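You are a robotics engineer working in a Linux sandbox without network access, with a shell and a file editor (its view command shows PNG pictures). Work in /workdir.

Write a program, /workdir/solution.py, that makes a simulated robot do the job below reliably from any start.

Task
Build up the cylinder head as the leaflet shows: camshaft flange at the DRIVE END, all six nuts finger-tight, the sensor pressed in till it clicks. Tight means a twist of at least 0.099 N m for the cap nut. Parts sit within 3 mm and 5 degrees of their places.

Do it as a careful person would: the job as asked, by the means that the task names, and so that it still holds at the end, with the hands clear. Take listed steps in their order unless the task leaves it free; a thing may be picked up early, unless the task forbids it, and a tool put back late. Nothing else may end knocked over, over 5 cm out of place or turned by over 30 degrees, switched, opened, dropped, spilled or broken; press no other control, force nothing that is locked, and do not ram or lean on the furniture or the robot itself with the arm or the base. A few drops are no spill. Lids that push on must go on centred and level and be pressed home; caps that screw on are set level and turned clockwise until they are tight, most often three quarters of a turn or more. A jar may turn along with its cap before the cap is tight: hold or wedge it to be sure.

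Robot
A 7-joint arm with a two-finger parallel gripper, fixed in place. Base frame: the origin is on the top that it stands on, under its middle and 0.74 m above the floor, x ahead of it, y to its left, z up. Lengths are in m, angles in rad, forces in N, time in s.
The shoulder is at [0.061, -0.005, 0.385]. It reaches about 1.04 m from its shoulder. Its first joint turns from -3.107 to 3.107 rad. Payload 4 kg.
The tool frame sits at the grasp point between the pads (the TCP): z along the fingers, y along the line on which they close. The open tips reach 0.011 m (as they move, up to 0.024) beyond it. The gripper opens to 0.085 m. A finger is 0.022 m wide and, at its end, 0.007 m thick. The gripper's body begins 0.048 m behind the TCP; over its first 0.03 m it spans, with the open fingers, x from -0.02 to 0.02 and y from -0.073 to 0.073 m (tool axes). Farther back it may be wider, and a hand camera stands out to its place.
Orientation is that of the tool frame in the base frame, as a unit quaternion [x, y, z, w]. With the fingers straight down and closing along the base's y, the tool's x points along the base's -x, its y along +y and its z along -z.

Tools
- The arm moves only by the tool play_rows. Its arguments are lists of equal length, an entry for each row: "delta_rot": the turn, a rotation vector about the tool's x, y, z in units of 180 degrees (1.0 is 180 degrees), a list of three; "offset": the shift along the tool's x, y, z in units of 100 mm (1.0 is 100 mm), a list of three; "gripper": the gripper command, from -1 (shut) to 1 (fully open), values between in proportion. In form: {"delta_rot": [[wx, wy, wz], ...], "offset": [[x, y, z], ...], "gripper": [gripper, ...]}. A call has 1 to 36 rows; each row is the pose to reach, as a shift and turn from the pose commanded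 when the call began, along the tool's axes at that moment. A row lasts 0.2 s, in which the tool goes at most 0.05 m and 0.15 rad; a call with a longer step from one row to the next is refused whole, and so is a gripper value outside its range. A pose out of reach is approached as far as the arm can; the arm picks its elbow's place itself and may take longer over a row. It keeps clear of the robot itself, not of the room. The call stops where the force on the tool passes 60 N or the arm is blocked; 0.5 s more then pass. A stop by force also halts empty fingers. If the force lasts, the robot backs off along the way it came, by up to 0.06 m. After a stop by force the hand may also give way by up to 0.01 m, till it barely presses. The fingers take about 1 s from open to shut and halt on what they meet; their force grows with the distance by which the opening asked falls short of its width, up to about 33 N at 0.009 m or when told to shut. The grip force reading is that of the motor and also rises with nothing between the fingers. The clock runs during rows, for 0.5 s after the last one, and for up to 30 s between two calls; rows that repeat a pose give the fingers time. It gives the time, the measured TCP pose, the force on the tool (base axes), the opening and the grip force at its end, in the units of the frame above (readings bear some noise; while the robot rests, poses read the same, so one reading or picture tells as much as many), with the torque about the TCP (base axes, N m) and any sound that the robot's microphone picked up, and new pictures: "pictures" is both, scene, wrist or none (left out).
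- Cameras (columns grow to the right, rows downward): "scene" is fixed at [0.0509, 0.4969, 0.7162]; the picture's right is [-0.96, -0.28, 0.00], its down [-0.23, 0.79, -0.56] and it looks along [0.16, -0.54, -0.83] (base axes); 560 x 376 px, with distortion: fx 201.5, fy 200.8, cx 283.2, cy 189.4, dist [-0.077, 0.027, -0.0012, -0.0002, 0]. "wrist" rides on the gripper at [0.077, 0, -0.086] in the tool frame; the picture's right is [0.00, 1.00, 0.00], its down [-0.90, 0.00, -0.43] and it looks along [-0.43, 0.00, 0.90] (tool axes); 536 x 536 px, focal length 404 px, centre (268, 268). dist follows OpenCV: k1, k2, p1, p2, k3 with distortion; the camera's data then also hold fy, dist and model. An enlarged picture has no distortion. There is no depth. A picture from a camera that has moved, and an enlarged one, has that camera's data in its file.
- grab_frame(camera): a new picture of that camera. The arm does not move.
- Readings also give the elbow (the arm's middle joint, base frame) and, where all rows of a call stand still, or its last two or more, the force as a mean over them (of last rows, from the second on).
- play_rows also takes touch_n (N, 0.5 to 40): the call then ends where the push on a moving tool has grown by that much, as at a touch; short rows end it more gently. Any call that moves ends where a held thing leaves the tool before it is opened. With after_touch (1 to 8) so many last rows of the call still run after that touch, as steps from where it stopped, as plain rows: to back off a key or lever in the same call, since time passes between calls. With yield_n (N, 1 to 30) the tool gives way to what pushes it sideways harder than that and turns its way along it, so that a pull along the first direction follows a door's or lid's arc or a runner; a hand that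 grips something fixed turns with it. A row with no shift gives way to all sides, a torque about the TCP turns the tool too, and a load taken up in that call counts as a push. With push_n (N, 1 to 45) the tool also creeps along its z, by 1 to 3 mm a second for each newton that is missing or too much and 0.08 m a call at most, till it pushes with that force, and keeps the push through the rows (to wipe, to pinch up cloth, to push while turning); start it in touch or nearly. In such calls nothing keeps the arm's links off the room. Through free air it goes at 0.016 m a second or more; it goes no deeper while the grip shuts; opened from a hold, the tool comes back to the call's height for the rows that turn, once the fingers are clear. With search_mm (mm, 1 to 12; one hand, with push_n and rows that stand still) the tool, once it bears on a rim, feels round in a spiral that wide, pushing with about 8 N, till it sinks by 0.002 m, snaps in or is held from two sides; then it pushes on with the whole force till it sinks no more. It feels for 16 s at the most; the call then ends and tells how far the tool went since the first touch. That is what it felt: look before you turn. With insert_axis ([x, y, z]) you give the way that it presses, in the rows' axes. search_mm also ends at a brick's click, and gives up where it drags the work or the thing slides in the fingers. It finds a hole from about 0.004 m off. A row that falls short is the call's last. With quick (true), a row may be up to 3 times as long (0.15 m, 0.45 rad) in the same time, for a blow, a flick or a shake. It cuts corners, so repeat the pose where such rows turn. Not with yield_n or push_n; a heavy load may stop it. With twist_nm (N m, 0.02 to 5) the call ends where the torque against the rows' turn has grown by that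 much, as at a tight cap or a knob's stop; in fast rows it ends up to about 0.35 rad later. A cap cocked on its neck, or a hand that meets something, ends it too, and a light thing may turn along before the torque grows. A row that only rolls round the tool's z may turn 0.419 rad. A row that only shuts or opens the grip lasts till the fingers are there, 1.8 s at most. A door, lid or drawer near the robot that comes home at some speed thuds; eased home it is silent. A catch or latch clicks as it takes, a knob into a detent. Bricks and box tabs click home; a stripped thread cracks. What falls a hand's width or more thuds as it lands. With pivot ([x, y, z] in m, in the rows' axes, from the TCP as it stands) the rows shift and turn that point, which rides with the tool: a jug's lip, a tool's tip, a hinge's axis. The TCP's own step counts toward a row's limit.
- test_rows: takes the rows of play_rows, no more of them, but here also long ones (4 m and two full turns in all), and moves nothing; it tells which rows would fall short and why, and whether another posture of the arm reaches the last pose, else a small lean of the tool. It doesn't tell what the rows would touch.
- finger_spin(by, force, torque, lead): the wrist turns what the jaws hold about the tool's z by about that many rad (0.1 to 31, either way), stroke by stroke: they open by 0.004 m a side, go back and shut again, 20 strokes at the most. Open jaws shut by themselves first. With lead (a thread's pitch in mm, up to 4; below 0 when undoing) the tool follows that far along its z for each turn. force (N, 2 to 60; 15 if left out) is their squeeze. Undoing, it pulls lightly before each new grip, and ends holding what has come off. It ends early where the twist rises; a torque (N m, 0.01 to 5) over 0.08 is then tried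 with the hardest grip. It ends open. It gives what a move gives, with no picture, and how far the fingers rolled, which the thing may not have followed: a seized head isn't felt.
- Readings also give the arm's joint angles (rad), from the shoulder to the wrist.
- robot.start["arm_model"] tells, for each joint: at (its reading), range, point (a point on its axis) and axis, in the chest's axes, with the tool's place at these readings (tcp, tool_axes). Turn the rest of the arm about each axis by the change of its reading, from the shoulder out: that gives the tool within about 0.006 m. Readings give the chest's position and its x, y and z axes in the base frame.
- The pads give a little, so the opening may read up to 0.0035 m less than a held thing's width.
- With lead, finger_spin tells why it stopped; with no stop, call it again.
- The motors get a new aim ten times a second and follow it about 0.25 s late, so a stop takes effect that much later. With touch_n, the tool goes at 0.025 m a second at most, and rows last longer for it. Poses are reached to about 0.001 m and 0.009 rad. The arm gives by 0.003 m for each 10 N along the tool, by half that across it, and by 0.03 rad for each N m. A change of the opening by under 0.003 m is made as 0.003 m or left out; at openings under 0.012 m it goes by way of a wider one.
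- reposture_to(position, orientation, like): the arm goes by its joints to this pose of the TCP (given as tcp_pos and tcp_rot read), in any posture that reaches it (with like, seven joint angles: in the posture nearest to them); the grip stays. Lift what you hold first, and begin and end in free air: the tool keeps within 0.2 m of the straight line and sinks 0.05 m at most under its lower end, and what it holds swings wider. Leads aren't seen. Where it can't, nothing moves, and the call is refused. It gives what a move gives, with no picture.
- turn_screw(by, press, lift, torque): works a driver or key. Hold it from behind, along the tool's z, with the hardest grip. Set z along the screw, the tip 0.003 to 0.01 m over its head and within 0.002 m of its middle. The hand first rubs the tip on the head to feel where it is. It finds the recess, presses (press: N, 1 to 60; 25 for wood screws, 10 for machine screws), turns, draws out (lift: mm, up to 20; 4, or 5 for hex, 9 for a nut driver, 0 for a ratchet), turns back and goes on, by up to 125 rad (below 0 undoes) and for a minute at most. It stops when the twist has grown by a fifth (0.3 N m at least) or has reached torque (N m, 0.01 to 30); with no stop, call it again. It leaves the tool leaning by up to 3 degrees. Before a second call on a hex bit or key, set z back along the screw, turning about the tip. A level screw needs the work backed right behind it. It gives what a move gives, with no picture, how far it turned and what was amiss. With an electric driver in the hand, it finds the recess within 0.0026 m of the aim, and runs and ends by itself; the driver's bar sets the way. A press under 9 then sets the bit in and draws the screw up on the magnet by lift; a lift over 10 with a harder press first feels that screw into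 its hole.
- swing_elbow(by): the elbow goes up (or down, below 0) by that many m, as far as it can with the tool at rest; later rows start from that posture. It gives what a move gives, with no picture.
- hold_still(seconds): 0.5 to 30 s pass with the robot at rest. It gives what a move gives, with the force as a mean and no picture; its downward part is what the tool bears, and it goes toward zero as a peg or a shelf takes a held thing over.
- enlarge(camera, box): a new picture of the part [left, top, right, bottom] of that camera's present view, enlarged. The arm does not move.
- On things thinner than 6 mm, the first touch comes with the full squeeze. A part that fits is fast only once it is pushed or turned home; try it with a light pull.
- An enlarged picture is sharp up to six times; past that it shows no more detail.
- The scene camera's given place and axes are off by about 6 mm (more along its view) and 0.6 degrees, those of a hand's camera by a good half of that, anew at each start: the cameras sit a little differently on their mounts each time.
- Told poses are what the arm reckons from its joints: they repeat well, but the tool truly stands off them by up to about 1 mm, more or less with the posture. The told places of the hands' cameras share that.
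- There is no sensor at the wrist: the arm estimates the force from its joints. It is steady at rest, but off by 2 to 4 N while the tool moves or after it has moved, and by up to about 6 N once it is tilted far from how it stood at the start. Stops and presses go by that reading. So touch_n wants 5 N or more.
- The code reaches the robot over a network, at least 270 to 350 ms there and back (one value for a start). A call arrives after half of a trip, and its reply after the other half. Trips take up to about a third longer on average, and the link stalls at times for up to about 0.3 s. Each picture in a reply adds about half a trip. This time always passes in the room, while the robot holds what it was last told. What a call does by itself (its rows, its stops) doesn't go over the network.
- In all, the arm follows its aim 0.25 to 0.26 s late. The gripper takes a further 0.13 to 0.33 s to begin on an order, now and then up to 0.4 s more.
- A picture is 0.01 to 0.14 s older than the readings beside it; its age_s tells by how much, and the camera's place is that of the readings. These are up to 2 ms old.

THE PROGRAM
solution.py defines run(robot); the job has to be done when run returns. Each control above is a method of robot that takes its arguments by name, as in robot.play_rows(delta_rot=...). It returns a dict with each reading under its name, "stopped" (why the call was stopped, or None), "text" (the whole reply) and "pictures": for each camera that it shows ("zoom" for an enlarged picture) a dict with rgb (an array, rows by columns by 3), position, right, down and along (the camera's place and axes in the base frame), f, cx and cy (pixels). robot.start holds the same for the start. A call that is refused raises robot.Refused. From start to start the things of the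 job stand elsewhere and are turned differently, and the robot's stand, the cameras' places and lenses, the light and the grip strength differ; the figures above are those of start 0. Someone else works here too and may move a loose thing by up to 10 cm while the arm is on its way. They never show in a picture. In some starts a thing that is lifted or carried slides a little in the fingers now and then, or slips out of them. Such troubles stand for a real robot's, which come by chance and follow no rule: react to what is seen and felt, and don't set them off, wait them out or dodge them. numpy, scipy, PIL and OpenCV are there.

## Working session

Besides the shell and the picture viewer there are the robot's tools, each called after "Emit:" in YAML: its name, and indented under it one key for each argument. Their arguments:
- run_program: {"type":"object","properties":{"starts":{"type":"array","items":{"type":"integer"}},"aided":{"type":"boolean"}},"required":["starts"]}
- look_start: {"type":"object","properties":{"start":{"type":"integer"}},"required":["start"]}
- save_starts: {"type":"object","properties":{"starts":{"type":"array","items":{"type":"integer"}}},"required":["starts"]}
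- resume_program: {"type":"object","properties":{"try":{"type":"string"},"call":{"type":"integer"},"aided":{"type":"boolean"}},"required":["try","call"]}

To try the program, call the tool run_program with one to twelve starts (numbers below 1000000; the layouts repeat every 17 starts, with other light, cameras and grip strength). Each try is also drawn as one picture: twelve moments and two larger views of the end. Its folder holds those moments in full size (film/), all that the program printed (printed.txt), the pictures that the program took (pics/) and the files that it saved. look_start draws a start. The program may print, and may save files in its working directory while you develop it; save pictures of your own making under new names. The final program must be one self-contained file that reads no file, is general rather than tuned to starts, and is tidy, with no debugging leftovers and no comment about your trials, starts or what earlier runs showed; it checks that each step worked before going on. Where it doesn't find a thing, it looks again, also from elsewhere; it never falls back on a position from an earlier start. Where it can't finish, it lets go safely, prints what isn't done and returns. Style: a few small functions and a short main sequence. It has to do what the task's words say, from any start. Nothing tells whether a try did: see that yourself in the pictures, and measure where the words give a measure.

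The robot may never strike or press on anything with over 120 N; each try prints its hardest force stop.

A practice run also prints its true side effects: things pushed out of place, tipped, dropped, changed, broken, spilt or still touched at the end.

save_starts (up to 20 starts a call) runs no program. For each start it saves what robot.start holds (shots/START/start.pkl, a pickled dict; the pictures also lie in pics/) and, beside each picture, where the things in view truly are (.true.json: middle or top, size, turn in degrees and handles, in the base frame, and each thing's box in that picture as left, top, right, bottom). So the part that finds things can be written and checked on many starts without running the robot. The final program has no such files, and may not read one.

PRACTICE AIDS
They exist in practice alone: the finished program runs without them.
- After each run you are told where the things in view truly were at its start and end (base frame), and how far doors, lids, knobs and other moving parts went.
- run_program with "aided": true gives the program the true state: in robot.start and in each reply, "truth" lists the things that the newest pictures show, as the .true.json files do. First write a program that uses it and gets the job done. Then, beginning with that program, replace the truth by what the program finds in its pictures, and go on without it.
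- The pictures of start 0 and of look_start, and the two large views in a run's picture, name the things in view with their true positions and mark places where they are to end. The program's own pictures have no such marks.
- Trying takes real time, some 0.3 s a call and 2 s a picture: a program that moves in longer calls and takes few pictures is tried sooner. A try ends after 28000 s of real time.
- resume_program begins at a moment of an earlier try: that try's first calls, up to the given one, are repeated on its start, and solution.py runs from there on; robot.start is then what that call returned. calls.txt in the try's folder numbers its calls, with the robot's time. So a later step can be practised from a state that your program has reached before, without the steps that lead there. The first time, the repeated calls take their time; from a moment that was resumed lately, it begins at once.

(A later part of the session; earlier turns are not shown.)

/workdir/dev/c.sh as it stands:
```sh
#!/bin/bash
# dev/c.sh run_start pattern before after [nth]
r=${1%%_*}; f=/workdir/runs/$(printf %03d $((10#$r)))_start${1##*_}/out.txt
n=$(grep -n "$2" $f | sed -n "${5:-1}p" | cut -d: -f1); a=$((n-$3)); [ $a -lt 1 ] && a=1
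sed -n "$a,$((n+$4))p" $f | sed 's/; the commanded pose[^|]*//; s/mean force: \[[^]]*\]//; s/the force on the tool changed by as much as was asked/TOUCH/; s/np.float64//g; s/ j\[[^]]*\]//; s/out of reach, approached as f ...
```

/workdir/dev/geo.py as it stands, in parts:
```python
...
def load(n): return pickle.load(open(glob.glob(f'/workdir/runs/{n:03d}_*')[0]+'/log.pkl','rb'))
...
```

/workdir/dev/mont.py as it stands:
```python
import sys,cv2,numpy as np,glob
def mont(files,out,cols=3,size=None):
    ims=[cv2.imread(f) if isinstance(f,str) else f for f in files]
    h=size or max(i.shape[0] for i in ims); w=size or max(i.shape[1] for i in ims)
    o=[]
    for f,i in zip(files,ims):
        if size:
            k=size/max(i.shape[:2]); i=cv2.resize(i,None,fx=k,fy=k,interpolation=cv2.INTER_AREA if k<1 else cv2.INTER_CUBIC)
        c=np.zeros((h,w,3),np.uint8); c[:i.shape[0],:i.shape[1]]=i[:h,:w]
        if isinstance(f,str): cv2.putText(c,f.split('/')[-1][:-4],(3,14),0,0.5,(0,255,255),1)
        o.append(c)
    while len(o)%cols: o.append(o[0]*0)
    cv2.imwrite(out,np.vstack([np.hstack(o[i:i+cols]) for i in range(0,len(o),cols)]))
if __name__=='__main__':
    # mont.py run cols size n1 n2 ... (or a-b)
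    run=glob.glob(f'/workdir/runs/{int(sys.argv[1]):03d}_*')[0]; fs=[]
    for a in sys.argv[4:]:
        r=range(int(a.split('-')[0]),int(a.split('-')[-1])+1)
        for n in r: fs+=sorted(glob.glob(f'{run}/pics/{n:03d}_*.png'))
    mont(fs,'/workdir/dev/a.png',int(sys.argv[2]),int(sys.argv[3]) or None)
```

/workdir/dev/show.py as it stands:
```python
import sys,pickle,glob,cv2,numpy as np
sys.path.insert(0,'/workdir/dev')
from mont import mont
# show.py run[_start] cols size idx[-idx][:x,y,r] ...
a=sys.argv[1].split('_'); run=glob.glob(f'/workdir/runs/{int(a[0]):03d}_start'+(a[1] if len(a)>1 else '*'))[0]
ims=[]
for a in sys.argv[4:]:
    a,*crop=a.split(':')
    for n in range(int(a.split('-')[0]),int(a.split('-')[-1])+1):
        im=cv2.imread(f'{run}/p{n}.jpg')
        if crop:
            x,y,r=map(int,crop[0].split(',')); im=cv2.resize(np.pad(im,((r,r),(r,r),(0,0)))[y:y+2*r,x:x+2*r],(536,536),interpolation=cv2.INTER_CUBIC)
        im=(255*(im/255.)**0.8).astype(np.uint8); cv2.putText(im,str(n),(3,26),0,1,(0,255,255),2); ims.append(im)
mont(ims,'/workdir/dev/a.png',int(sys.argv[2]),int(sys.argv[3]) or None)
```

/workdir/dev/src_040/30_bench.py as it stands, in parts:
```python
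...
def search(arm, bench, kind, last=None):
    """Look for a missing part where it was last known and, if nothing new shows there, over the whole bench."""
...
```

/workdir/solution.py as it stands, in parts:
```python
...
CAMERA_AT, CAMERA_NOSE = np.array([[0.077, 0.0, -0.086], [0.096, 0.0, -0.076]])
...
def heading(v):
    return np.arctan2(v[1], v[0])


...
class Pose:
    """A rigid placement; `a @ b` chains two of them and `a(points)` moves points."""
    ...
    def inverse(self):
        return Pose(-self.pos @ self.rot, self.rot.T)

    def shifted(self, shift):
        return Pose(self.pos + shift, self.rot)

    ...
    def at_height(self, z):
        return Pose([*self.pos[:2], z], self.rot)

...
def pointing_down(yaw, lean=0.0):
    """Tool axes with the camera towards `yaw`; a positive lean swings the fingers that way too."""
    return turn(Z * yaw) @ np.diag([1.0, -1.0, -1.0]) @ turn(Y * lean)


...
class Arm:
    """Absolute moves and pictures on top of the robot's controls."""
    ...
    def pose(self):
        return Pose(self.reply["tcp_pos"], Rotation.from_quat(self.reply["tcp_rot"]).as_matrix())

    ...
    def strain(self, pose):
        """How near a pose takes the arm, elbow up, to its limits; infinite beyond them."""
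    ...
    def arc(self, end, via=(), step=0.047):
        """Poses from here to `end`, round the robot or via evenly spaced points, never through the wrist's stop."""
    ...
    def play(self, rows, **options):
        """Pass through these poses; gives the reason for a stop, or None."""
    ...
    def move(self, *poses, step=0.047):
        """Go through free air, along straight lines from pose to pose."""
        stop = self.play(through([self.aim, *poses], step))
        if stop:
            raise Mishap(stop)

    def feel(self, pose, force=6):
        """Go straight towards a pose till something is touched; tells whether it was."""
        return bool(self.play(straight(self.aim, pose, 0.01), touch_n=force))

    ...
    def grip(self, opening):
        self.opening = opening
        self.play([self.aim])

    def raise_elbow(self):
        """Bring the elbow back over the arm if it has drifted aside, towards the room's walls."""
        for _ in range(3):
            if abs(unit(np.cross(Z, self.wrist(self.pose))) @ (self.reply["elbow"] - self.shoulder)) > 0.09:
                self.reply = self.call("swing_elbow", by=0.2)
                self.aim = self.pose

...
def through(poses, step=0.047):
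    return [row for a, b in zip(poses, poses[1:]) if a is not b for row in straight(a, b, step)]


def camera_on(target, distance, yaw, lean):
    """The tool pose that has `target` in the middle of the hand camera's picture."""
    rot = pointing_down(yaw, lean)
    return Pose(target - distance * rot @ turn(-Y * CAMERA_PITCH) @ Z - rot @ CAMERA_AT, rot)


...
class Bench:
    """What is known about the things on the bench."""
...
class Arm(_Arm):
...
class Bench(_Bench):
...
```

```bash
cd /workdir; cp -r dev/src dev/src_040; W=150 dev/c.sh 40_93 'the nut slipped' 9 22; grep -n "find nut\|locate nut\|not where" runs/040_start93/out.txt | tail -42 | grep -v 'find nut: $' | cut -c1-200
```

```text
  [493] pic 84 approach
 locate nut q0 [407,15,10] ax[0,0,100] s0.59 d[0,-1,1,0,0,-5]
 find nut:  q0 [407,15,9] ax[0,0,100] s0.61
  [494] move<grasp  n1 t1138 H[407.0,13.3,72.2] L0 F[-1,-1,0] w28.9 e3 
  [495] feel<grasp touch_n=8 n3 t1140 H[407.0,14.2,46.9] L0 F[0,0,0] w28.9 e3 
  [496] feel<grasp touch_n=8 n2 t1142 H[406.0,14.6,31.4] L0 F[0,1,-1] w28.9 e3 
  [497] grip<grasp  n1 t1144 H[406.1,14.6,31.6] L0 F[0,1,0] w12.7 e3 
  [498] feel<grasp touch_n=25 n1 t1145 H[406.3,14.9,39.5] L0 F[0,0,-1] w12.7 e3 
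  [499] travel<carry  n22 t1148 H[-58.5,-116.2,81.6] L0 F[0,0,0] w0.0 e7 stopped in row 13: the held thing left the tool
the nut slipped out of the fingers; trying again
  [500] feel<fit_part touch_n=25 n6 t1151 H[-58.3,-116.2,136.4] L0 F[0,-1,-1] w0.0 e8 
  [501] travel<view_spot  n8 t1154 H[2.2,-89.8,229.7] L25 F[0,-1,-1] w85.3 e1 
  [502] pic 85 view_spot
  [503] travel<view_spot  n6 t1156 H[-132.9,-134.7,231.8] L12 F[0,0,-1] w85.3 e5 
  [504] pic 86 view_spot
  [505] travel<view_spot  n4 t1159 H[-71.7,-147.3,229.7] L25 F[-1,-1,0] w85.3 e1 
  [506] pic 87 view_spot
 find nut: 
 find nut: 
 find nut: 
 find nut:  q0 [-188,-190,27] ax[0,0,100] s0.37
  [507] travel<view_spot  n15 t1170 H[-402.5,91.5,293.1] L0 F[-1,1,0] w85.3 e-4 
  [508] pic 88 view_spot
  [509] travel<view_spot  n8 t1172 H[-600.5,89.4,308.3] L13 F[-1,0,0] w85.3 e8 
  [510] pic 89 view_spot
  [511] travel<view_spot  n13 t1177 H[-311.5,-109.9,308.8] L25 F[0,-1,1] w85.3 e1 
  [512] pic 90 view_spot
  [513] travel<view_spot  n7 t1180 H[-151.6,-149.1,308.9] L26 F[1,0,0] w85.3 e3 
  [514] pic 91 view_spot
  [515] travel<view_spot  n9 t1183 H[106.7,-147.7,308.8] L25 F[1,0,-1] w85.3 e4 
  [516] pic 92 view_spot
  [517] travel<view_spot  n10 t1187 H[384.6,-29.6,309.5] L25 F[0,0,0] w85.3 e7 
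832: find nut:  q1 [-285,-20,25] ax[-100,9,0] s0.38
859: locate nut q1 [-285,-18,24] ax[-95,31,0] s0.28 d[-1,0,-1,0,0,-223]
861:the nut is not where it was; trying again
891: find nut:  q0 [-190,-186,15] ax[0,0,100] s0.38;  q0 [-157,-184,15] ax[0,0,100] s0.36
896: locate nut q0 [-157,-184,15] ax[0,0,100] s0.17 d[0,0,0,0,0,-320]
898:the nut is not where it was; trying again
```

```bash
cd /workdir && python3 dev/show.py 40_93 3 536 85 86 87 90 91 92; grep -n "heard" runs/040_start93/out.txt | cut -c1-160; grep -n "find nut\|locate nut\|not where" runs/040_start93/out.txt | sed -n '8,200p' | grep -v 'find nut: $' | cut -c1-170
```

```text
544: locate nut q0 [317,38,9] ax[0,0,100] s0.52 d[1,0,0,0,0,-230]
545: find nut:  q0 [317,38,8] ax[0,0,100] s0.51
549: locate nut q0 [317,38,9] ax[0,0,100] s0.56 d[0,0,0,0,0,21]
550: find nut:  q0 [317,38,9] ax[0,0,100] s0.56
624: locate nut q0 [407,15,10] ax[0,0,100] s0.59 d[0,-1,1,0,0,-5]
625: find nut:  q0 [407,15,9] ax[0,0,100] s0.61
643: find nut:  q0 [-188,-190,27] ax[0,0,100] s0.37
662: find nut:  q0 [488,-109,15] ax[0,0,100] s0.37
667: locate nut q0 [307,-133,10] ax[0,0,100] s0.53 d[0,0,1,0,0,-41]
668: find nut:  q0 [307,-133,10] ax[0,0,100] s0.52
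737: locate nut q0 [488,-114,6] ax[0,0,100] s0.61 d[1,-1,0,0,0,69]
738: find nut:  q0 [488,-114,6] ax[0,0,100] s0.62
819: locate nut q0 [-187,-194,25] ax[0,0,100] s0.11 d[4,1,-1,0,0,20]
821:the nut is not where it was; trying again
832: find nut:  q1 [-285,-20,25] ax[-100,9,0] s0.38
859: locate nut q1 [-285,-18,24] ax[-95,31,0] s0.28 d[-1,0,-1,0,0,-223]
861:the nut is not where it was; trying again
891: find nut:  q0 [-190,-186,15] ax[0,0,100] s0.38;  q0 [-157,-184,15] ax[0,0,100] s0.36
896: locate nut q0 [-157,-184,15] ax[0,0,100] s0.17 d[0,0,0,0,0,-320]
898:the nut is not where it was; trying again
```

View /workdir/dev/a.png

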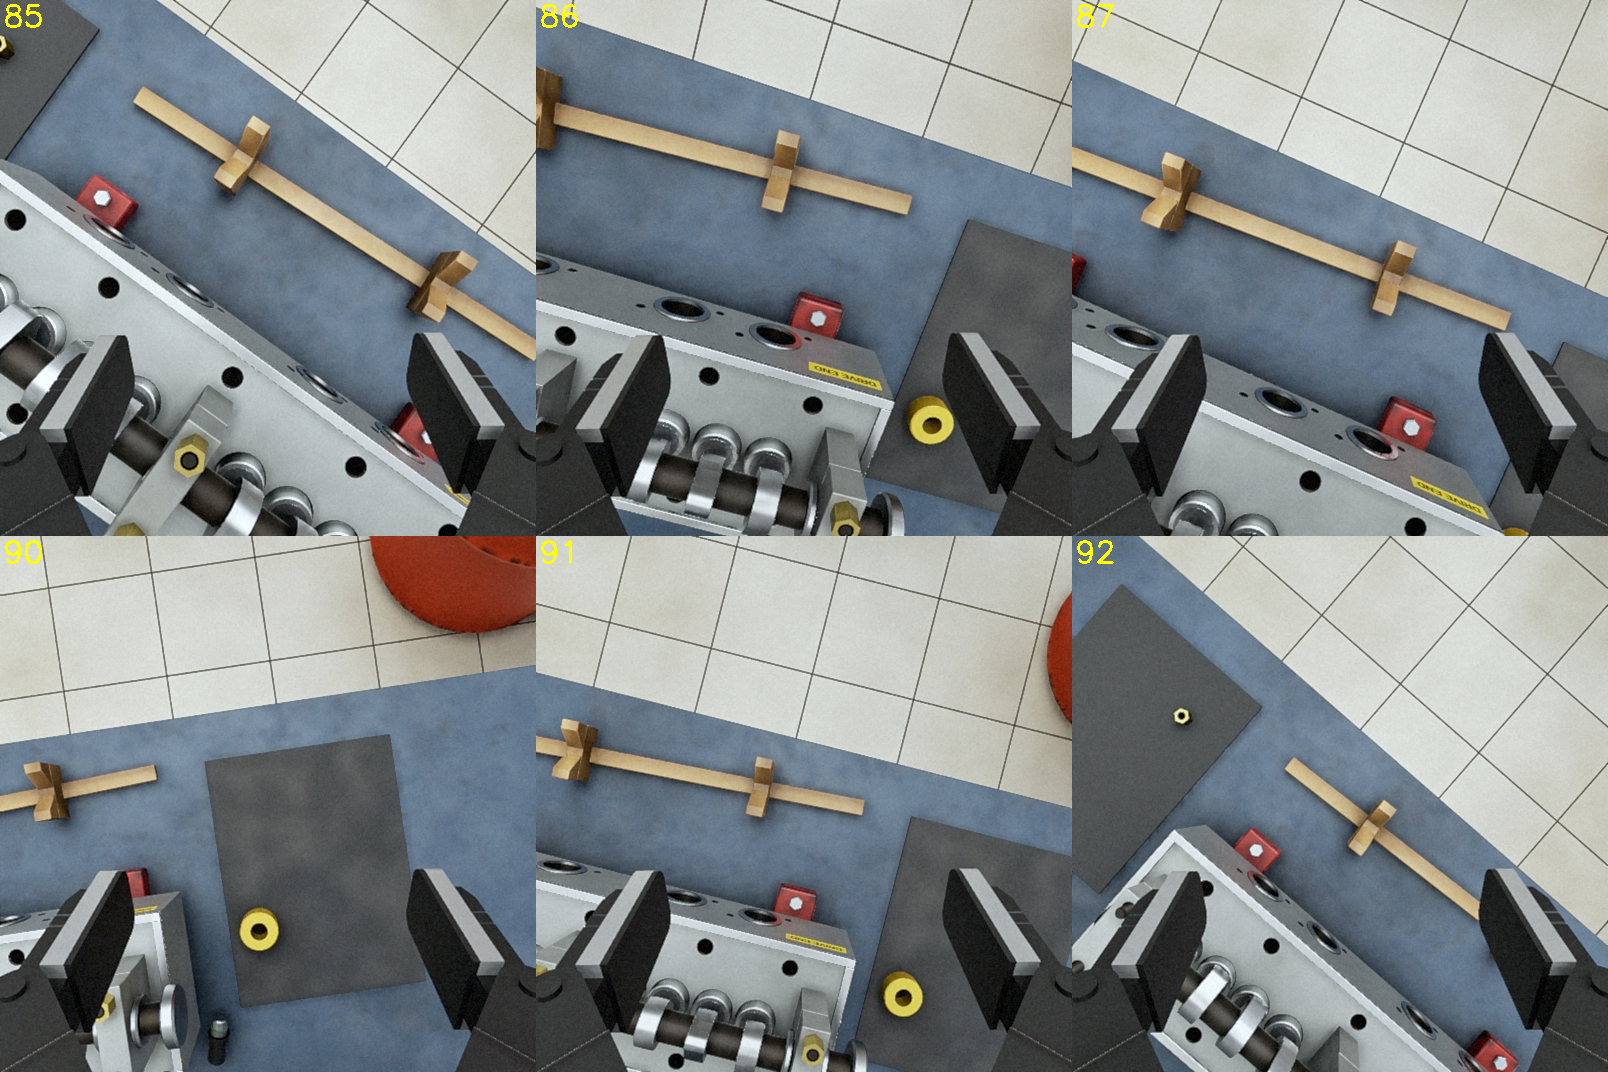

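```bash
cd /workdir && grep -n "pic " runs/040_start93/out.txt | sed -n '86,200p' | awk '{printf "%s:%s ", $4,$5}'; python3 dev/show.py 40_93 3 536 88 89 93 94 95 84
```

```text
85:view_spot 86:view_spot 87:view_spot 88:view_spot 89:view_spot 90:view_spot 91:view_spot 92:view_spot 93:view_spot 94:view_spot 95:view_spot 96:approach 97:insert 98:inspect 99:inspect 100:approach 101:insert 102:inspect 103:inspect 104:approach 105:view_spot 106:view_spot 107:view_spot 108:view_spot 109:view_spot 110:view_spot 111:view_spot 112:view_spot 113:view_spot 114:view_spot 115:view_spot 116:view_spot 117:view_spot 118:view_spot 119:view_spot 120:view_spot 121:view_spot 122:view_spot 123:view_spot 124:view_spot 125:view_spot 126:view_spot 127:view_spot 128:view_spot 129:view_spot 130:approach 131:view_spot 132:view_spot 133:view_spot 134:view_spot 135:view_spot 136:view_spot 137:view_spot 138:view_spot 139:view_spot 140:view_spot 141:view_spot 142:view_spot 143:view_spot 144:view_spot 145:view_spot 146:view_spot 147:view_spot 148:view_spot 149:view_spot 150:view_spot 151:view_spot 152:view_spot 153:view_spot 154:view_spot 155:view_spot 156:view_spot 157:view_spot 158:view_spot 159:view_spot 160:view_spot 161:view_spot 162:view_spot 163:view_spot 164:view_spot 165:view_spot 
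```

View /workdir/dev/a.png

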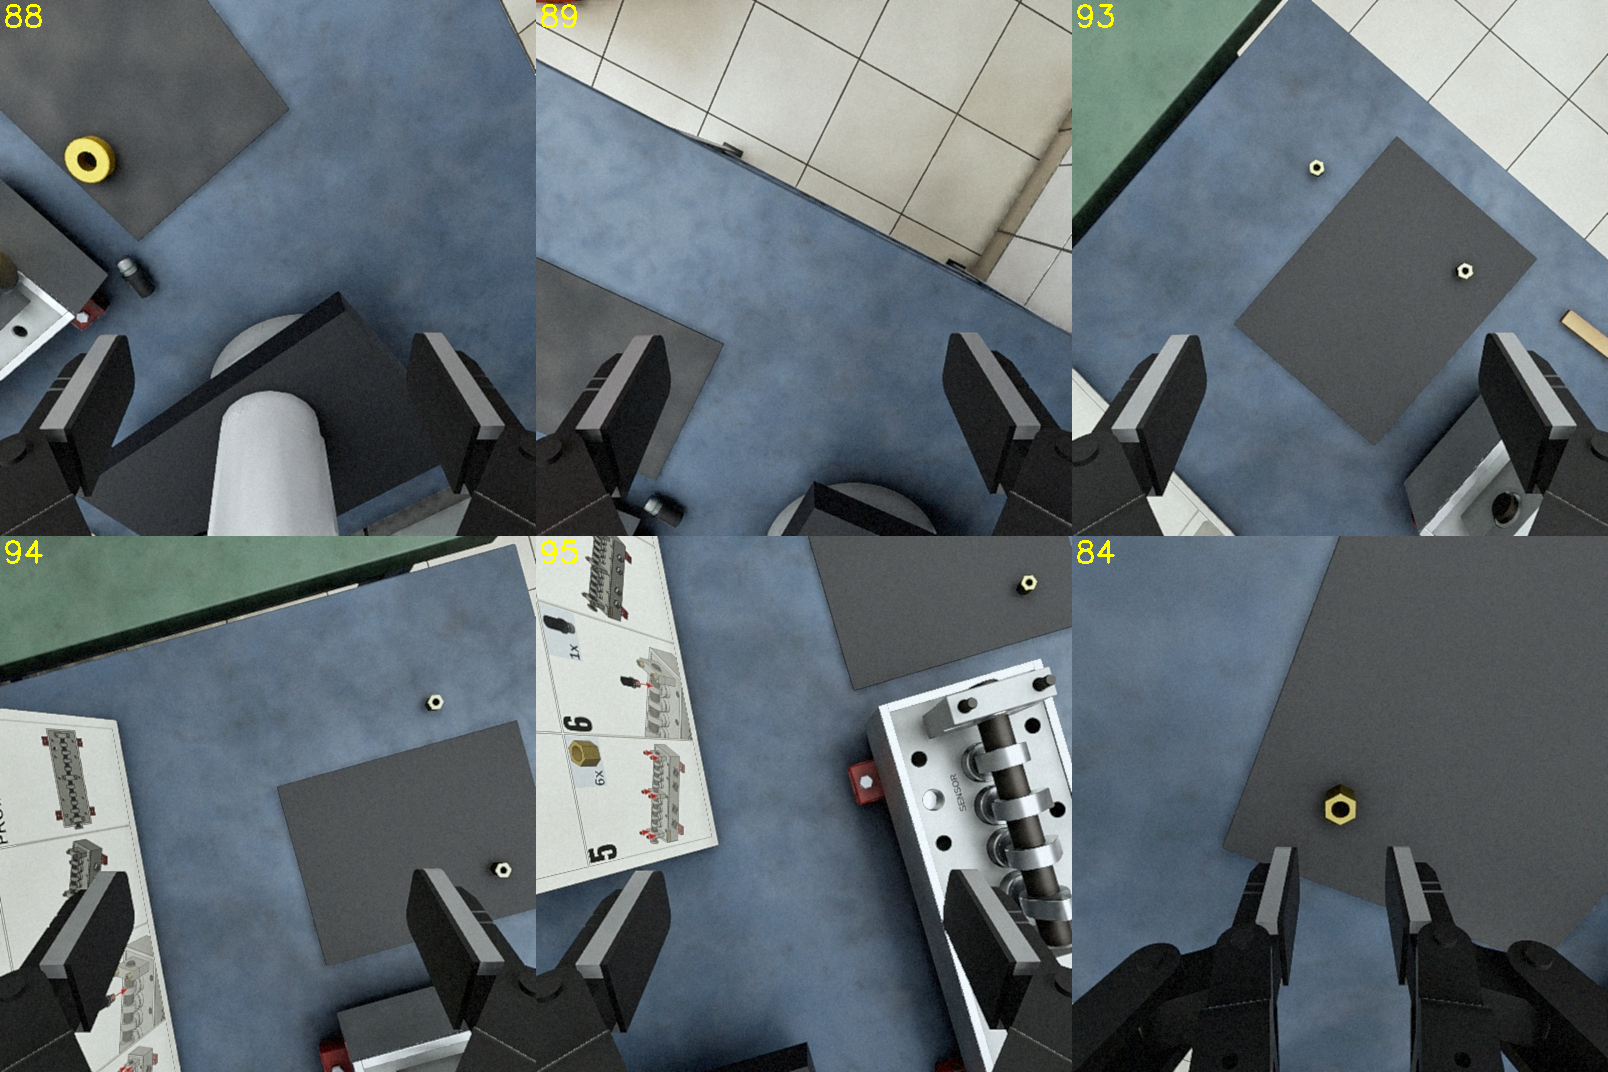

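```bash
cd /workdir && ls runs/040_start93/film runs/040_start93/pics | head -30; cat runs/040_start93/printed.txt | tail -5; python3 - <<'E'
import cv2,numpy as np
ims=[]
for i in (85,86,87):
    a=cv2.imread(f'runs/040_start93/p{i}.jpg')
    a=(255*(a/255.)**0.6).astype(np.uint8)
    ims.append(cv2.resize(a[100:480],None,fx=1.6,fy=1.6,interpolation=cv2.INTER_CUBIC))
cv2.imwrite('dev/a.png',np.vstack([np.hstack(ims[:2]),np.hstack([ims[2],ims[2]*0])]))
E
```

```text
runs/040_start93/film:
00_0s.png
01_39s.png
02_126s.png
03_186s.png
04_308s.png
05_429s.png
06_667s.png
07_917s.png
08_1136s.png
09_1345s.png
10_1671s.png
11_1917s.png

runs/040_start93/pics:
000_scene.json
000_scene.png
000_wrist.json
000_wrist.png
002_wrist.json
002_wrist.png
005_wrist.json
005_wrist.png
008_wrist.json
008_wrist.png
010_wrist.json
010_wrist.png
013_wrist.json
013_wrist.png
016_wrist.json
the nut is not where it was; trying again
the nut is not where it was; trying again
the nut is not where it was; trying again
Stopped: no nut is to be seen. Not fitted: {'nut': 1, 'sensor': 1}
 real 1851 calls 788
```

View /workdir/runs/040_start93/film.png

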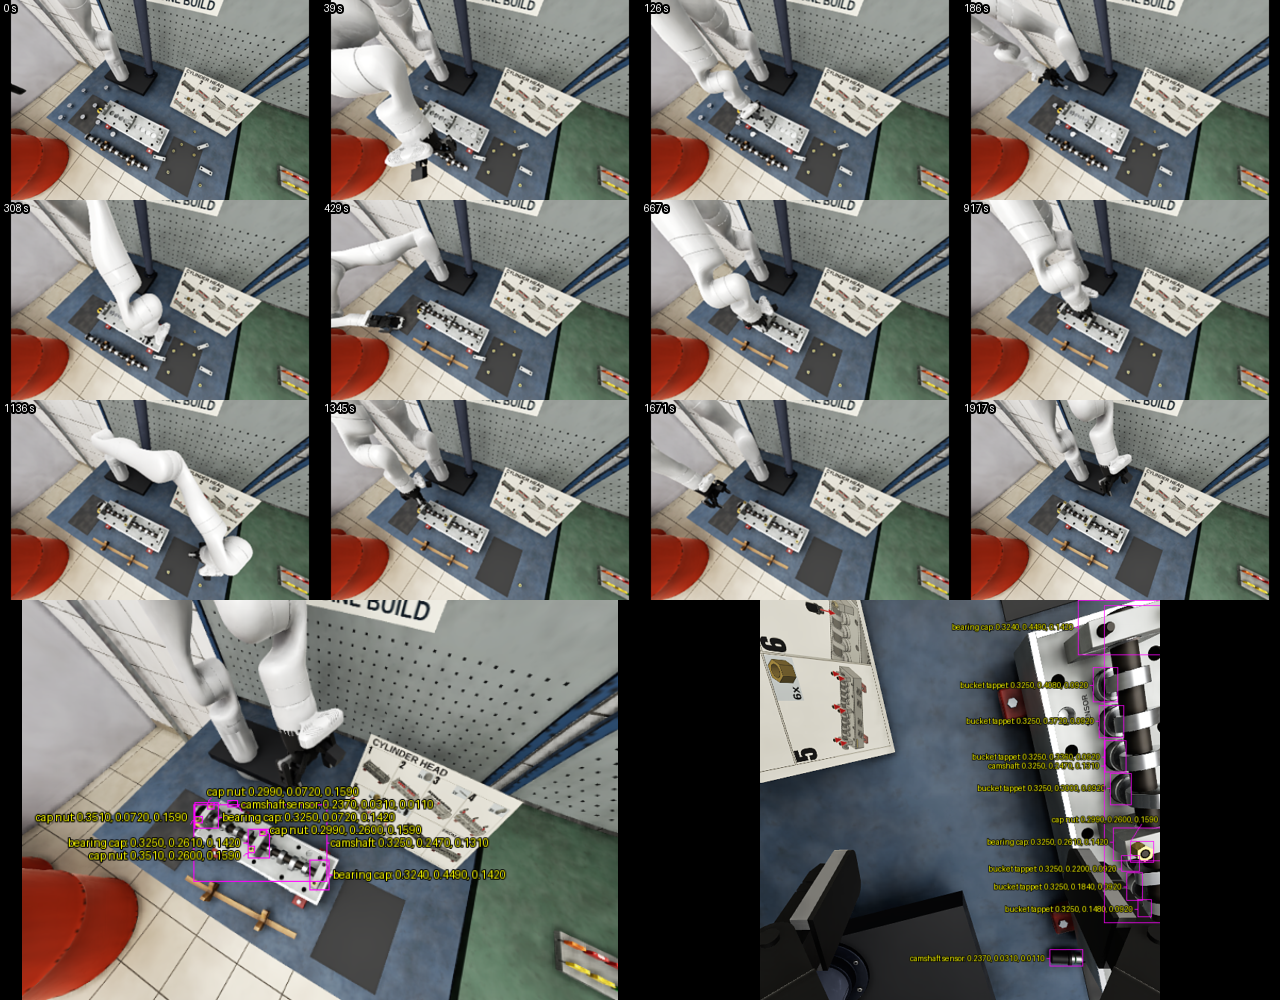

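View /workdir/dev/a.png

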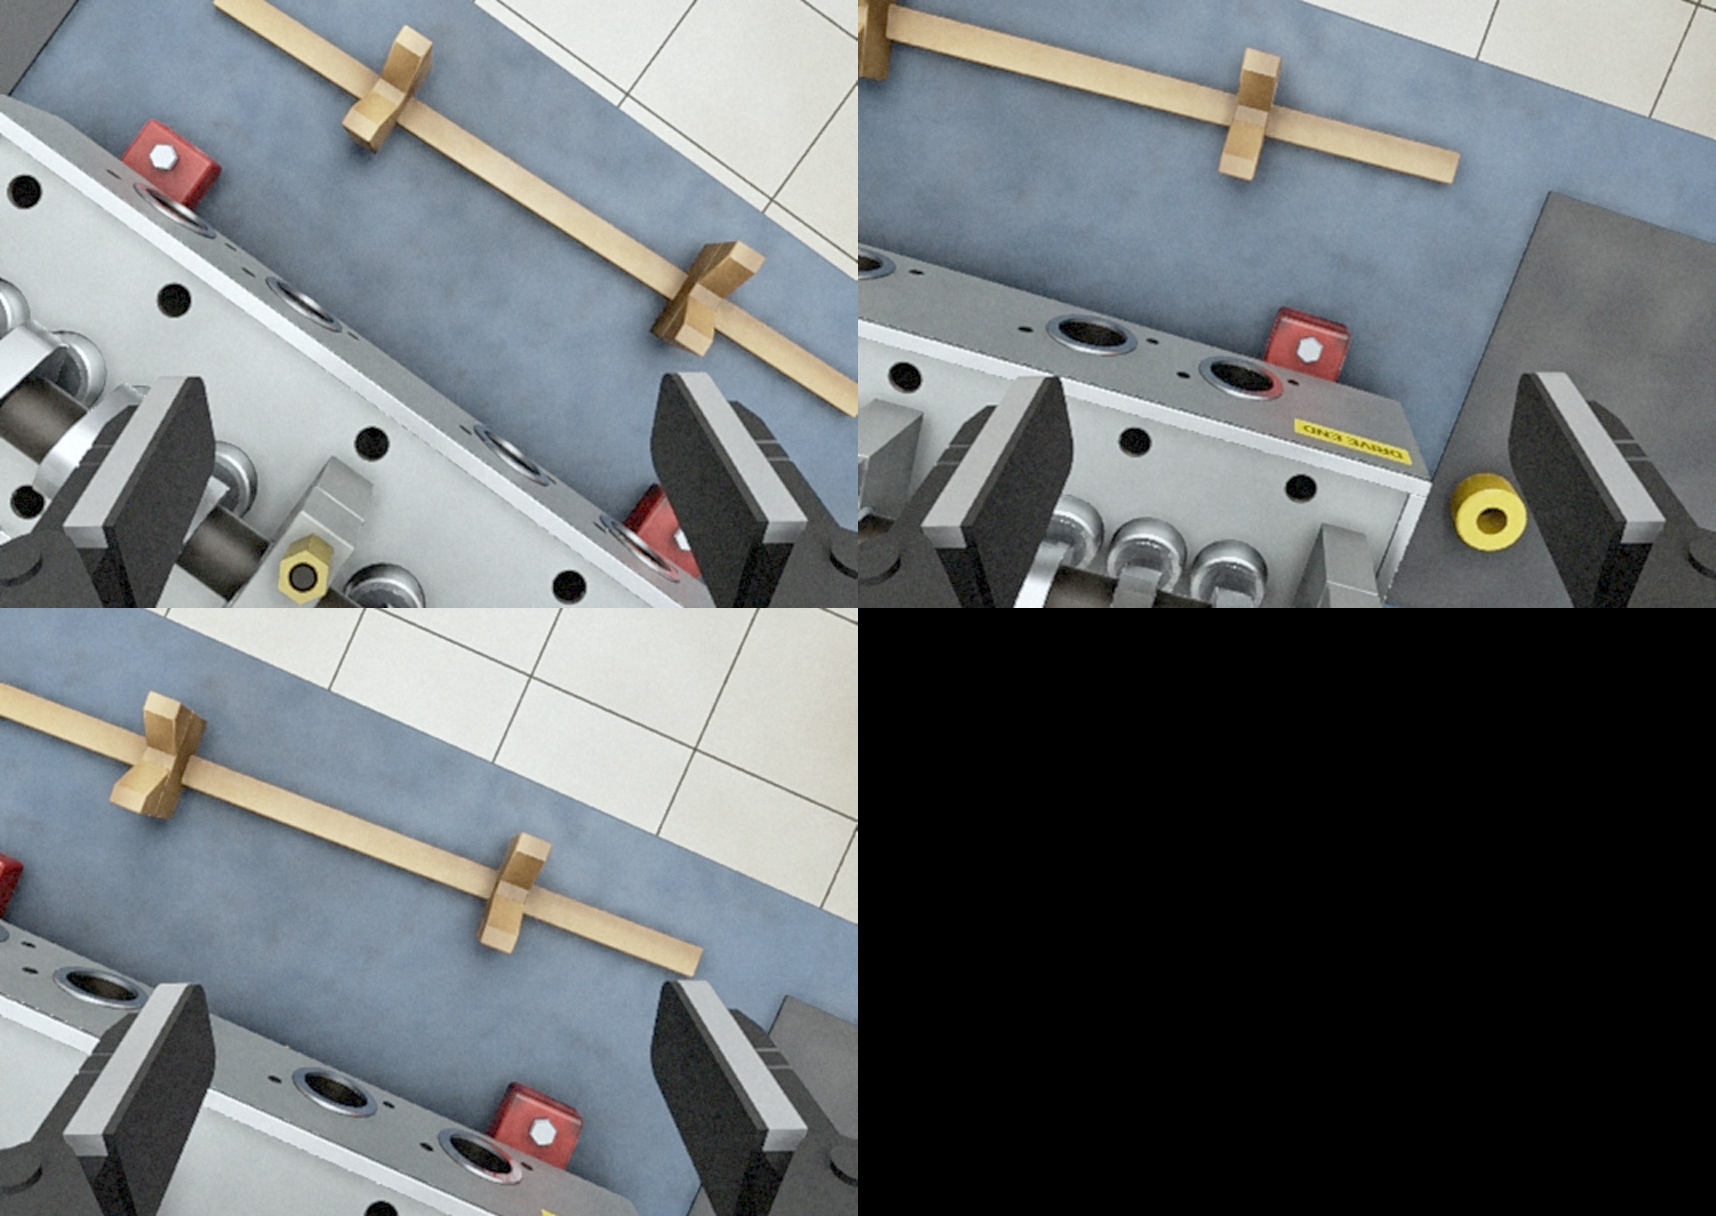

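```bash
cd /workdir && grep -l "heard: thud" runs/0[34]*/out.txt | tr '\n' ' '; grep -n "thud" runs/033_start87/out.txt | cut -c1-170; grep -n -A6 "^HEAD = " dev/src/05_shapes.py; grep -n "LOW_CLUTTER\|SMALL_PART =" dev/src/*.py | head -3; python3 - <<'E'
import glob,re
for f in sorted(glob.glob('runs/0[234]*_start*/out.txt')):
    if f[5:8] in('032','033','034','035'): continue
    L=open(f).read().split('\n')
    for i,l in enumerate(L):
        m=re.match(r'the (nut) slipped',l)
        if m:
            h=re.search(r'(\w+<\w+).*H(\[[^\]]*\])',L[i-1])
            fd=[x for x in L[i:i+40] if x.startswith(' find '+m.group(1)) and 'q' in x.split(':')[1]]
            print(f[5:-8],h.groups() if h else '',fd[0][10:70] if fd else None)
E
```

```text
runs/031_start67/out.txt runs/032_start68/out.txt runs/032_start70/out.txt runs/033_start83/out.txt runs/033_start87/out.txt runs/034_start1/out.txt runs/034_start11/out.txt runs/034_start12/out.txt runs/034_start13/out.txt runs/034_start16/out.txt runs/034_start3/out.txt runs/034_start4/out.txt runs/034_start5/out.txt runs/034_start6/out.txt runs/034_start7/out.txt runs/034_start8/out.txt runs/034_start9/out.txt runs/035_start11/out.txt runs/037_start103/out.txt runs/037_start85/out.txt runs/038_start103/out.txt runs/040_start95/out.txt runs/040_start97/out.txt 983:  [676] g<travel  n7 t1501 H[161.3,-92.3,150.6] L5 F[-1,-1,0] w43.2 e4 j[-0.4,0.8,-1.0] heard: thud
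984:  [677] g<travel  n1 t1503 H[162.0,-92.4,149.6] L5 F[-1,-2,2] w0.0 e4 j[-0.4,0.8,-1.0] mean force: [-0.68, -2.13, 1.83] | heard: thud, thud
1103:  [756] g<travel  n22 t1709 H[133.1,-116.4,148.6] L9 F[0,-2,1] w78.3 e8 j[-0.2,0.8,1.3] heard: thud
223:HEAD = Kind(
224-    "cylinder head", np.concatenate([ring(6.7, 1000 * hole) for hole in BOLT_HOLES]),
225-    boxes(((-214, 214), (-68.5, 68.5), (0, 94)),
226-          *[((-214, 214), (61 * s, 68.5 * s), (95, 101)) for s in (1, -1)],
227-          *[((207 * s, 214 * s), (-68, 68), (95, 101)) for s in (1, -1)],
228-          *[((x - 20, x + 20), (-93, 93), (0, 15)) for x in (-165, 165)],
229-          *[((x - 8, x + 8), (-90, 90), (15, 21)) for x in (-165, 165)],
dev/src/05_shapes.py:233:SMALL_PART = boxes(((-10, 10), (-10, 10), (0, 30)))
dev/src/05_shapes.py:238:LOW_CLUTTER = boxes(((-2000, 2000), (-2000, 2000), (-100, 30)))
dev/src/30_bench.py:114:    moving, obstacles = np.unique(np.vstack([before, after]), axis=0), np.vstack([bench.obstacles(), LOW_CLUTTER])
027_start1 ('travel<carry', '[75.7,-119.4,91.0]') None
027_start3 ('travel<carry', '[353.6,-81.0,80.1]') None
028_start29 ('travel<carry', '[242.6,-74.4,168.6]') None
030_start18 ('travel<carry', '[294.3,-54.6,89.9]') None
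030_start18 ('travel<carry', '[304.0,-27.5,91.7]') None
037_start103 ('travel<carry', '[69.9,118.6,122.1]')   q0 [234,-35,15] ax[0,0,100] s0.41
037_start79 ('travel<carry', '[98.6,-115.1,79.0]')   q0 [180,-115,7] ax[0,0,100] s0.54
040_start93 ('travel<carry', '[-58.5,-116.2,81.6]')   q0 [-188,-190,27] ax[0,0,100] s0.37
```

```bash
cd /workdir && python3 - <<'E'
import glob,re
from collections import Counter
C=Counter();n=0
for f in sorted(glob.glob('runs/0[234]*_start*/out.txt')):
    if f[5:8] not in('027','028','030','031','036','037','040'): continue
    L=open(f).read().split('\n'); n+=1
    for i,l in enumerate(L):
        m=re.match(r'the (.*) slipped',l)
        if m:
            C[m.group(1)]+=1
            k=m.group(1)
            if k=='tappet': continue
            j=max(x for x in range(i-4,i) if 'H[' in L[x])
            h=re.search(r'(\w+<\w+).* n(\d+) .*H(\[[^\]]*\])',L[j]); r=re.search(r'row (\d+)',L[j])
            p=re.search(r'H(\[[^\]]*\])',L[j-1])
            g=[re.search(r'H(\[[^\]]*\])',x).group(1) for x in L[i:i+120] if 'grip<grasp' in x]
            print(f[5:-8],k,'from',p and p.group(1),'row',r and r.group(1),'/',h.group(2),'at',h.group(3),'next grasp',g[:1])
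print(n,C)
E
```

```text
027_start1 nut from [414.2,23.9,32.6] row 12 / 25 at [75.7,-119.4,91.0] next grasp ['[378.0,-31.3,32.3]']
027_start3 nut from [407.4,-56.1,32.3] row 4 / 22 at [353.6,-81.0,80.1] next grasp ['[410.8,-55.6,33.1]']
027_start3 sensor from [-366.3,23.1,28.9] row 5 / 10 at [-415.3,-17.4,70.2] next grasp []
027_start5 bearing cap from [468.1,-14.1,28.7] row 5 / 31 at [405.6,-47.6,69.4] next grasp ['[476.5,-28.6,24.3]']
027_start5 bearing cap from [-147.5,-120.1,110.9] row 13 / 13 at [-299.7,-182.4,38.8] next grasp ['[-375.0,-95.2,28.9]']
028_start23 bearing cap from [504.8,-27.8,25.5] row 5 / 32 at [431.2,-56.0,80.7] next grasp ['[438.5,-3.4,31.8]']
028_start29 nut from [332.2,-155.1,32.1] row 8 / 12 at [242.6,-74.4,168.6] next grasp ['[261.2,-91.1,32.4]']
028_start32 sensor from [-245.5,6.0,28.2] row 4 / 13 at [-245.4,6.5,191.1] next grasp []
030_start18 bearing cap from [326.3,-84.9,30.7] row 4 / 15 at [295.1,-66.4,89.7] next grasp ['[318.8,-78.3,30.9]']
030_start18 nut from [324.7,29.6,32.7] row 5 / 18 at [294.3,-54.6,89.9] next grasp ['[315.5,48.7,32.2]']
030_start18 nut from [379.9,-28.0,31.3] row 5 / 11 at [304.0,-27.5,91.7] next grasp ['[374.3,-29.2,31.9]']
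030_start33 sensor from [-243.3,10.1,28.7] row 2 / 2 at [-267.7,10.3,58.9] next grasp ['[188.4,43.2,147.6]']
030_start33 sensor from [188.3,37.2,150.6] row 3 / 6 at [188.2,39.4,189.6] next grasp ['[188.9,35.2,149.2]']
030_start33 sensor from [188.1,37.2,148.8] row 3 / 6 at [190.5,39.4,189.6] next grasp ['[186.0,39.3,147.6]']
030_start34 bearing cap from [383.0,-139.5,28.2] row 17 / 26 at [-96.9,-124.6,139.4] next grasp ['[5.0,-91.5,25.7]']
031_start36 bearing cap from [295.1,-149.3,38.8] row 13 / 26 at [-4.4,-132.3,90.2] next grasp ['[217.8,105.4,26.3]']
031_start40 sensor from [-427.4,-127.1,41.0] row 3 / 22 at [-427.2,-129.9,80.0] next grasp ['[-426.4,-130.3,32.9]']
031_start40 sensor from [-425.7,-130.4,40.5] row 4 / 21 at [-423.9,-136.3,80.2] next grasp ['[-447.8,-128.4,32.4]']Traceback (most recent call last):
  File "<stdin>", line 17, in <module>
AttributeError: 'NoneType' object has no attribute 'group'
```

```bash
cd /workdir && cat > dev/peek.py <<'E'
import pickle
def run(robot):
    L=pickle.load(open('/workdir/runs/040_start93/log.pkl','rb')); m=L[-1]
    st=dict(m['start']); st.update(robot.start); st['pictures']={'scene':{'position':m['scene']}}
    robot.start=st
    arm,bench=Arm(robot),Bench(); bench.head=Pose(*m['state']['head']); arm.mount=m['mount']
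    print(robot.start['text'][:300]); print(bench.head.inverse()(arm.pose.pos))
    arm.opening=0.085
    arm.move(arm.aim.at_height(0.25))
    seen=set()
    for x,y,side in ((0.05,-0.05,1),(-0.08,-0.05,1),(0.1,0.05,-1)):
        spot=bench.head([x,y,0.006])
        for lean in (0.9,0.7,0.45):
            yaw=heading(bench.head.rot[:,1]*-side)
            p=camera_on(spot,0.3,yaw,-lean+0.1)
            if np.isfinite(arm.strain(p)): break
        print(lean,arm.strain(p),bench.head.inverse()(p(CAMERA_AT)))
        if not np.isfinite(arm.strain(p)): continue
        arm.play(through([arm.aim,arm.aim.at_height(0.28)]))
        arm.play(through(arm.arc(p.at_height(0.28))+[p]))
        r=robot.grab_frame(camera='wrist')
        cv2.imwrite(f'peek{x}.png',r['pictures']['wrist']['rgb'][...,::-1])
        print([t for t in r['truth'] if 'nut' in str(t)[:40] and '0.159' not in str(t)])
E
cat dev/src/*.py dev/peek.py > solution.py; ls runs | tail -3
```

```text
040_start97
040_start98
040_start99
```

Emit:
resume_program:
  try: "040_start93"
  call: 500
  aided: true

```text
start 93: the program ran to its end; ended at 1170 s after 10 calls; force stops 0; side effects: none; picture: runs/041_start93/film.png
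truly, at the start (base frame, m): bucket tappet middle [0.418, -0.262, 0.013], turned -104.0 degrees; bucket tappet middle [0.435, -0.099, 0.016], turned -57.0 degrees; bucket tappet middle [0.328, -0.083, 0.016], turned -120.0 degrees; bucket tappet middle [0.414, 0.023, 0.013], turned 174.0 degrees; bucket tappet middle [0.514, -0.245, 0.013], turned -21.0 degrees; bucket tappet middle [0.27, -0.265, 0.013], turned -116.0 degrees; bucket tappet middle [0.166, -0.115, 0.013], turned -45.0 degrees; bucket tappet middle [0.429, 0.164, 0.013], turned 107.0 degrees; camshaft middle [0.506, 0.246, 0.034], turned 93.0 degrees; bearing cap middle [0.242, 0.698, 0.013], turned 42.0 degrees; bearing cap middle [0.359, 0.754, 0.011], turned 178.0 degrees; bearing cap middle [0.415, 0.49, 0.013], turned 14.0 degrees; cap nut middle [0.439, 0.749, 0.006], turned -42.0 degrees; camshaft sensor middle [0.237, 0.031, 0.011], turned -132.0 degrees; sensor stand middle [0.342, -0.027, 0.012], turned 90.0 degrees
truly, at the end (base frame, m): bucket tappet middle [0.325, 0.184, 0.092], turned 19.0 degrees; bucket tappet middle [0.325, 0.336, 0.092], turned -103.0 degrees; bucket tappet middle [0.325, 0.408, 0.092], turned -33.0 degrees; bucket tappet middle [0.325, 0.3, 0.092], turned 75.0 degrees; bucket tappet middle [0.325, 0.372, 0.092], turned -165.0 degrees; camshaft middle [0.325, 0.247, 0.131], turned 90.0 degrees; bearing cap middle [0.325, 0.261, 0.142], turned 90.0 degrees; bearing cap middle [0.325, 0.072, 0.142], turned -90.0 degrees; bearing cap middle [0.324, 0.449, 0.142], turned -90.0 degrees; cap nut middle [0.351, 0.072, 0.159], turned -30.0 degrees; cap nut middle [0.351, 0.26, 0.159], turned 180.0 degrees; cap nut middle [0.439, 0.749, 0.006], turned -42.0 degrees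; cap nut middle [0.299, 0.26, 0.159], turned -70.0 degrees; camshaft sensor middle [0.237, 0.031, 0.011], turned -132.0 degrees; cylinder head leaflet middle [0.003, 0.619, 0.133], turned 85.0 degrees; camshaft rest middle [0.505, 0.256, 0.019], turned 93.0 degrees
clock: 1151.2
tcp_pos: [0.4414, 0.2026, 0.136]
tcp_rot: [1.0, 0.021, 0.001, 0.0]
wrist_force: [0.2, -0.6, -0.6]
wrist_torque: [-0.03, -0.11, 0.16]
width: 0.0
grip_force: 23.9
joint angles: [0.798, 0.712, 0.459, 1.916, -0.515, 0.628, 0.03]
elbow: [0.2581, 0.194, 0.7008]
joints allow a turn about the 
[-0.05831388 -0.11624279  0.13644795]
0.7 1.488620049160363 [ 0.05       -0.30940204  0.1567003 ]
[{'name': 'cap nut', 'centre': [0.379, 0.235, 0.007], 'size': [0.013, 0.015, 0.012], 'yaw': 34.0, 'tilt': 90, 'foot_top_z': [-0.003, 0.016]}, {'name': 'cap nut', 'centre': [0.439, 0.749, 0.006], 'size': [0.013, 0.015, 0.012], 'yaw': -42.0, 'tilt': 0, 'foot_top_z': [0.0, 0.012]}]
0.7 0.2622717455752906 [-0.08       -0.30940204  0.1567003 ]
[{'name': 'cap nut', 'centre': [0.379, 0.235, 0.007], 'size': [0.013, 0.015, 0.012], 'yaw': 34.0, 'tilt': 90, 'foot_top_z': [-0.003, 0.016]}, {'name': 'cap nut', 'centre': [0.439, 0.749, 0.006], 'size': [0.013, 0.015, 0.012], 'yaw': -42.0, 'tilt': 0, 'foot_top_z': [0.0, 0.012]}]
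0.45 3.751186283647977 [0.1        0.26405401 0.21619248]
[{'name': 'cap nut', 'centre': [0.439, 0.749, 0.006], 'size': [0.013, 0.015, 0.012], 'yaw': -42.0, 'tilt': 0, 'foot_top_z': [0.0, 0.012]}]
```

```bash
cd /workdir; python3 - <<'E'
import cv2,numpy as np
cv2.imwrite('dev/a.png',np.hstack([cv2.imread(f'runs/041_start93/peek{x}.png') for x in (0.05,-0.08)]))
E
```

```text
(no output)
```

View /workdir/dev/a.png

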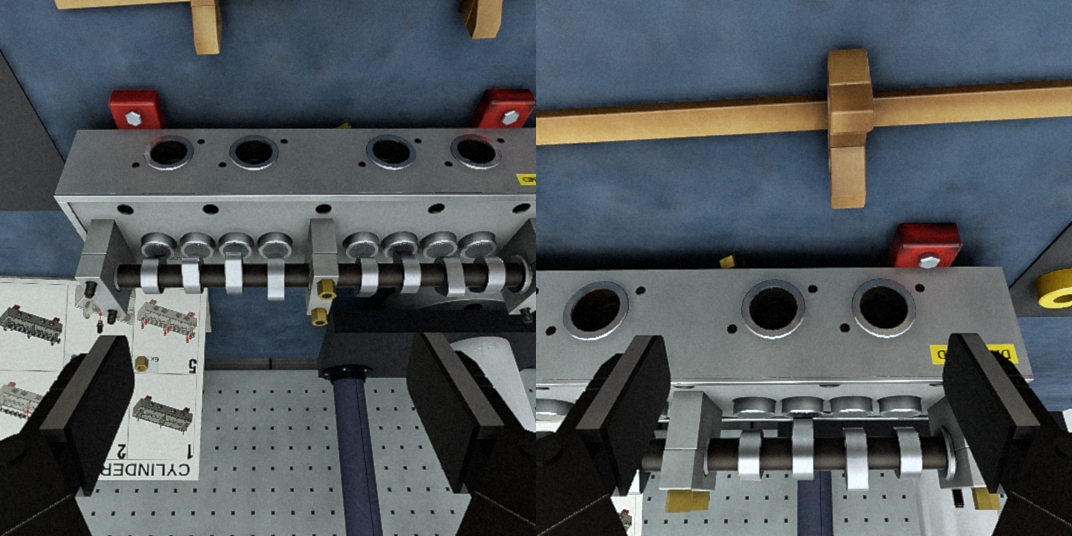

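```bash
cd /workdir && cat > dev/drop.py <<'E'
def run(robot):
    arm=Arm(robot); rng=np.random.default_rng(int(abs(robot.start['pictures']['scene']['position'][0])*1e6))
    def go(p):
        arm.play(through([arm.aim,arm.aim.at_height(0.23)])); arm.play(through(arm.arc(p.at_height(0.23))+[p])); arm.raise_elbow()
    def nuts(p):
        go(p); r=robot.grab_frame(camera='wrist')
        return [t for t in r['truth'] if t['name']=='cap nut']
    arm.opening=0.085
    stock=nuts(Pose([0.33,0.52,0.3],pointing_down(1.0)))
    stock=[t for t in stock if t['centre'][0]>0.2]
    cur=None; res=[]; dead=[]
    conds=[(0.08,0.047),(0.08,0.022),(0.052,0.047),(0.052,0.022)]
    k=rng.integers(4)
    for i in range(40):
        if cur is None:
            if not stock: break
            cur=stock.pop()
        c=np.array(cur['centre']); b=heading(c-arm.shoulder) if c[1]>0.4 else 0
        yaw=np.radians(cur['yaw']+90); yaw=b+(yaw-b+np.pi/6)%(np.pi/3)-np.pi/6
        arm.opening=0.03; go(Pose(c+[0,0,0.05],pointing_down(yaw))); arm.feel(arm.aim.at_height(c[2]+0.0226),8); arm.grip(0)
        if arm.width<0.01: cur=None; continue
        h,v=conds[(i+k)%4]
        y0=0.3; go(Pose([0.445,y0,h],pointing_down(0)))
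        n=int(0.25/v); j=max(int((0.12-v*1.0)/v),1)
        steps=[arm.aim.inverse()@arm.aim.shifted([0,-v*(m+1),0]) for m in range(n)]
        arm.reply=robot.play_rows(delta_rot=[[0,0,0]]*n,offset=[(s.pos*10).tolist() for s in steps],gripper=[-1]*j+[-0.5]*(n-j)); arm.aim=arm.pose; arm.opening=0.085
        got=[t for t in nuts(Pose([0.47,0.17,0.23],pointing_down(0))) if t['centre'][1]<0.37 and t['centre'][0]>0.2 and not any(np.allclose(t['centre'],d,atol=0.003) for d in dead)]
        t=got[0] if got else None
        res.append((h,v,None if t is None else (round(1000*(t['centre'][0]-0.445)),t['tilt'])))
        cur=t if t and t['tilt'] in (0,180) and abs(t['centre'][0]-0.445)<0.02 else None
        if t and cur is None: dead.append(t['centre'])
    for c in conds: print(c,[r[2] for r in res if r[:2]==c])
E
cat dev/src/*.py dev/drop.py > solution.py; python3 -m py_compile solution.py
```

```text
(no output)
```

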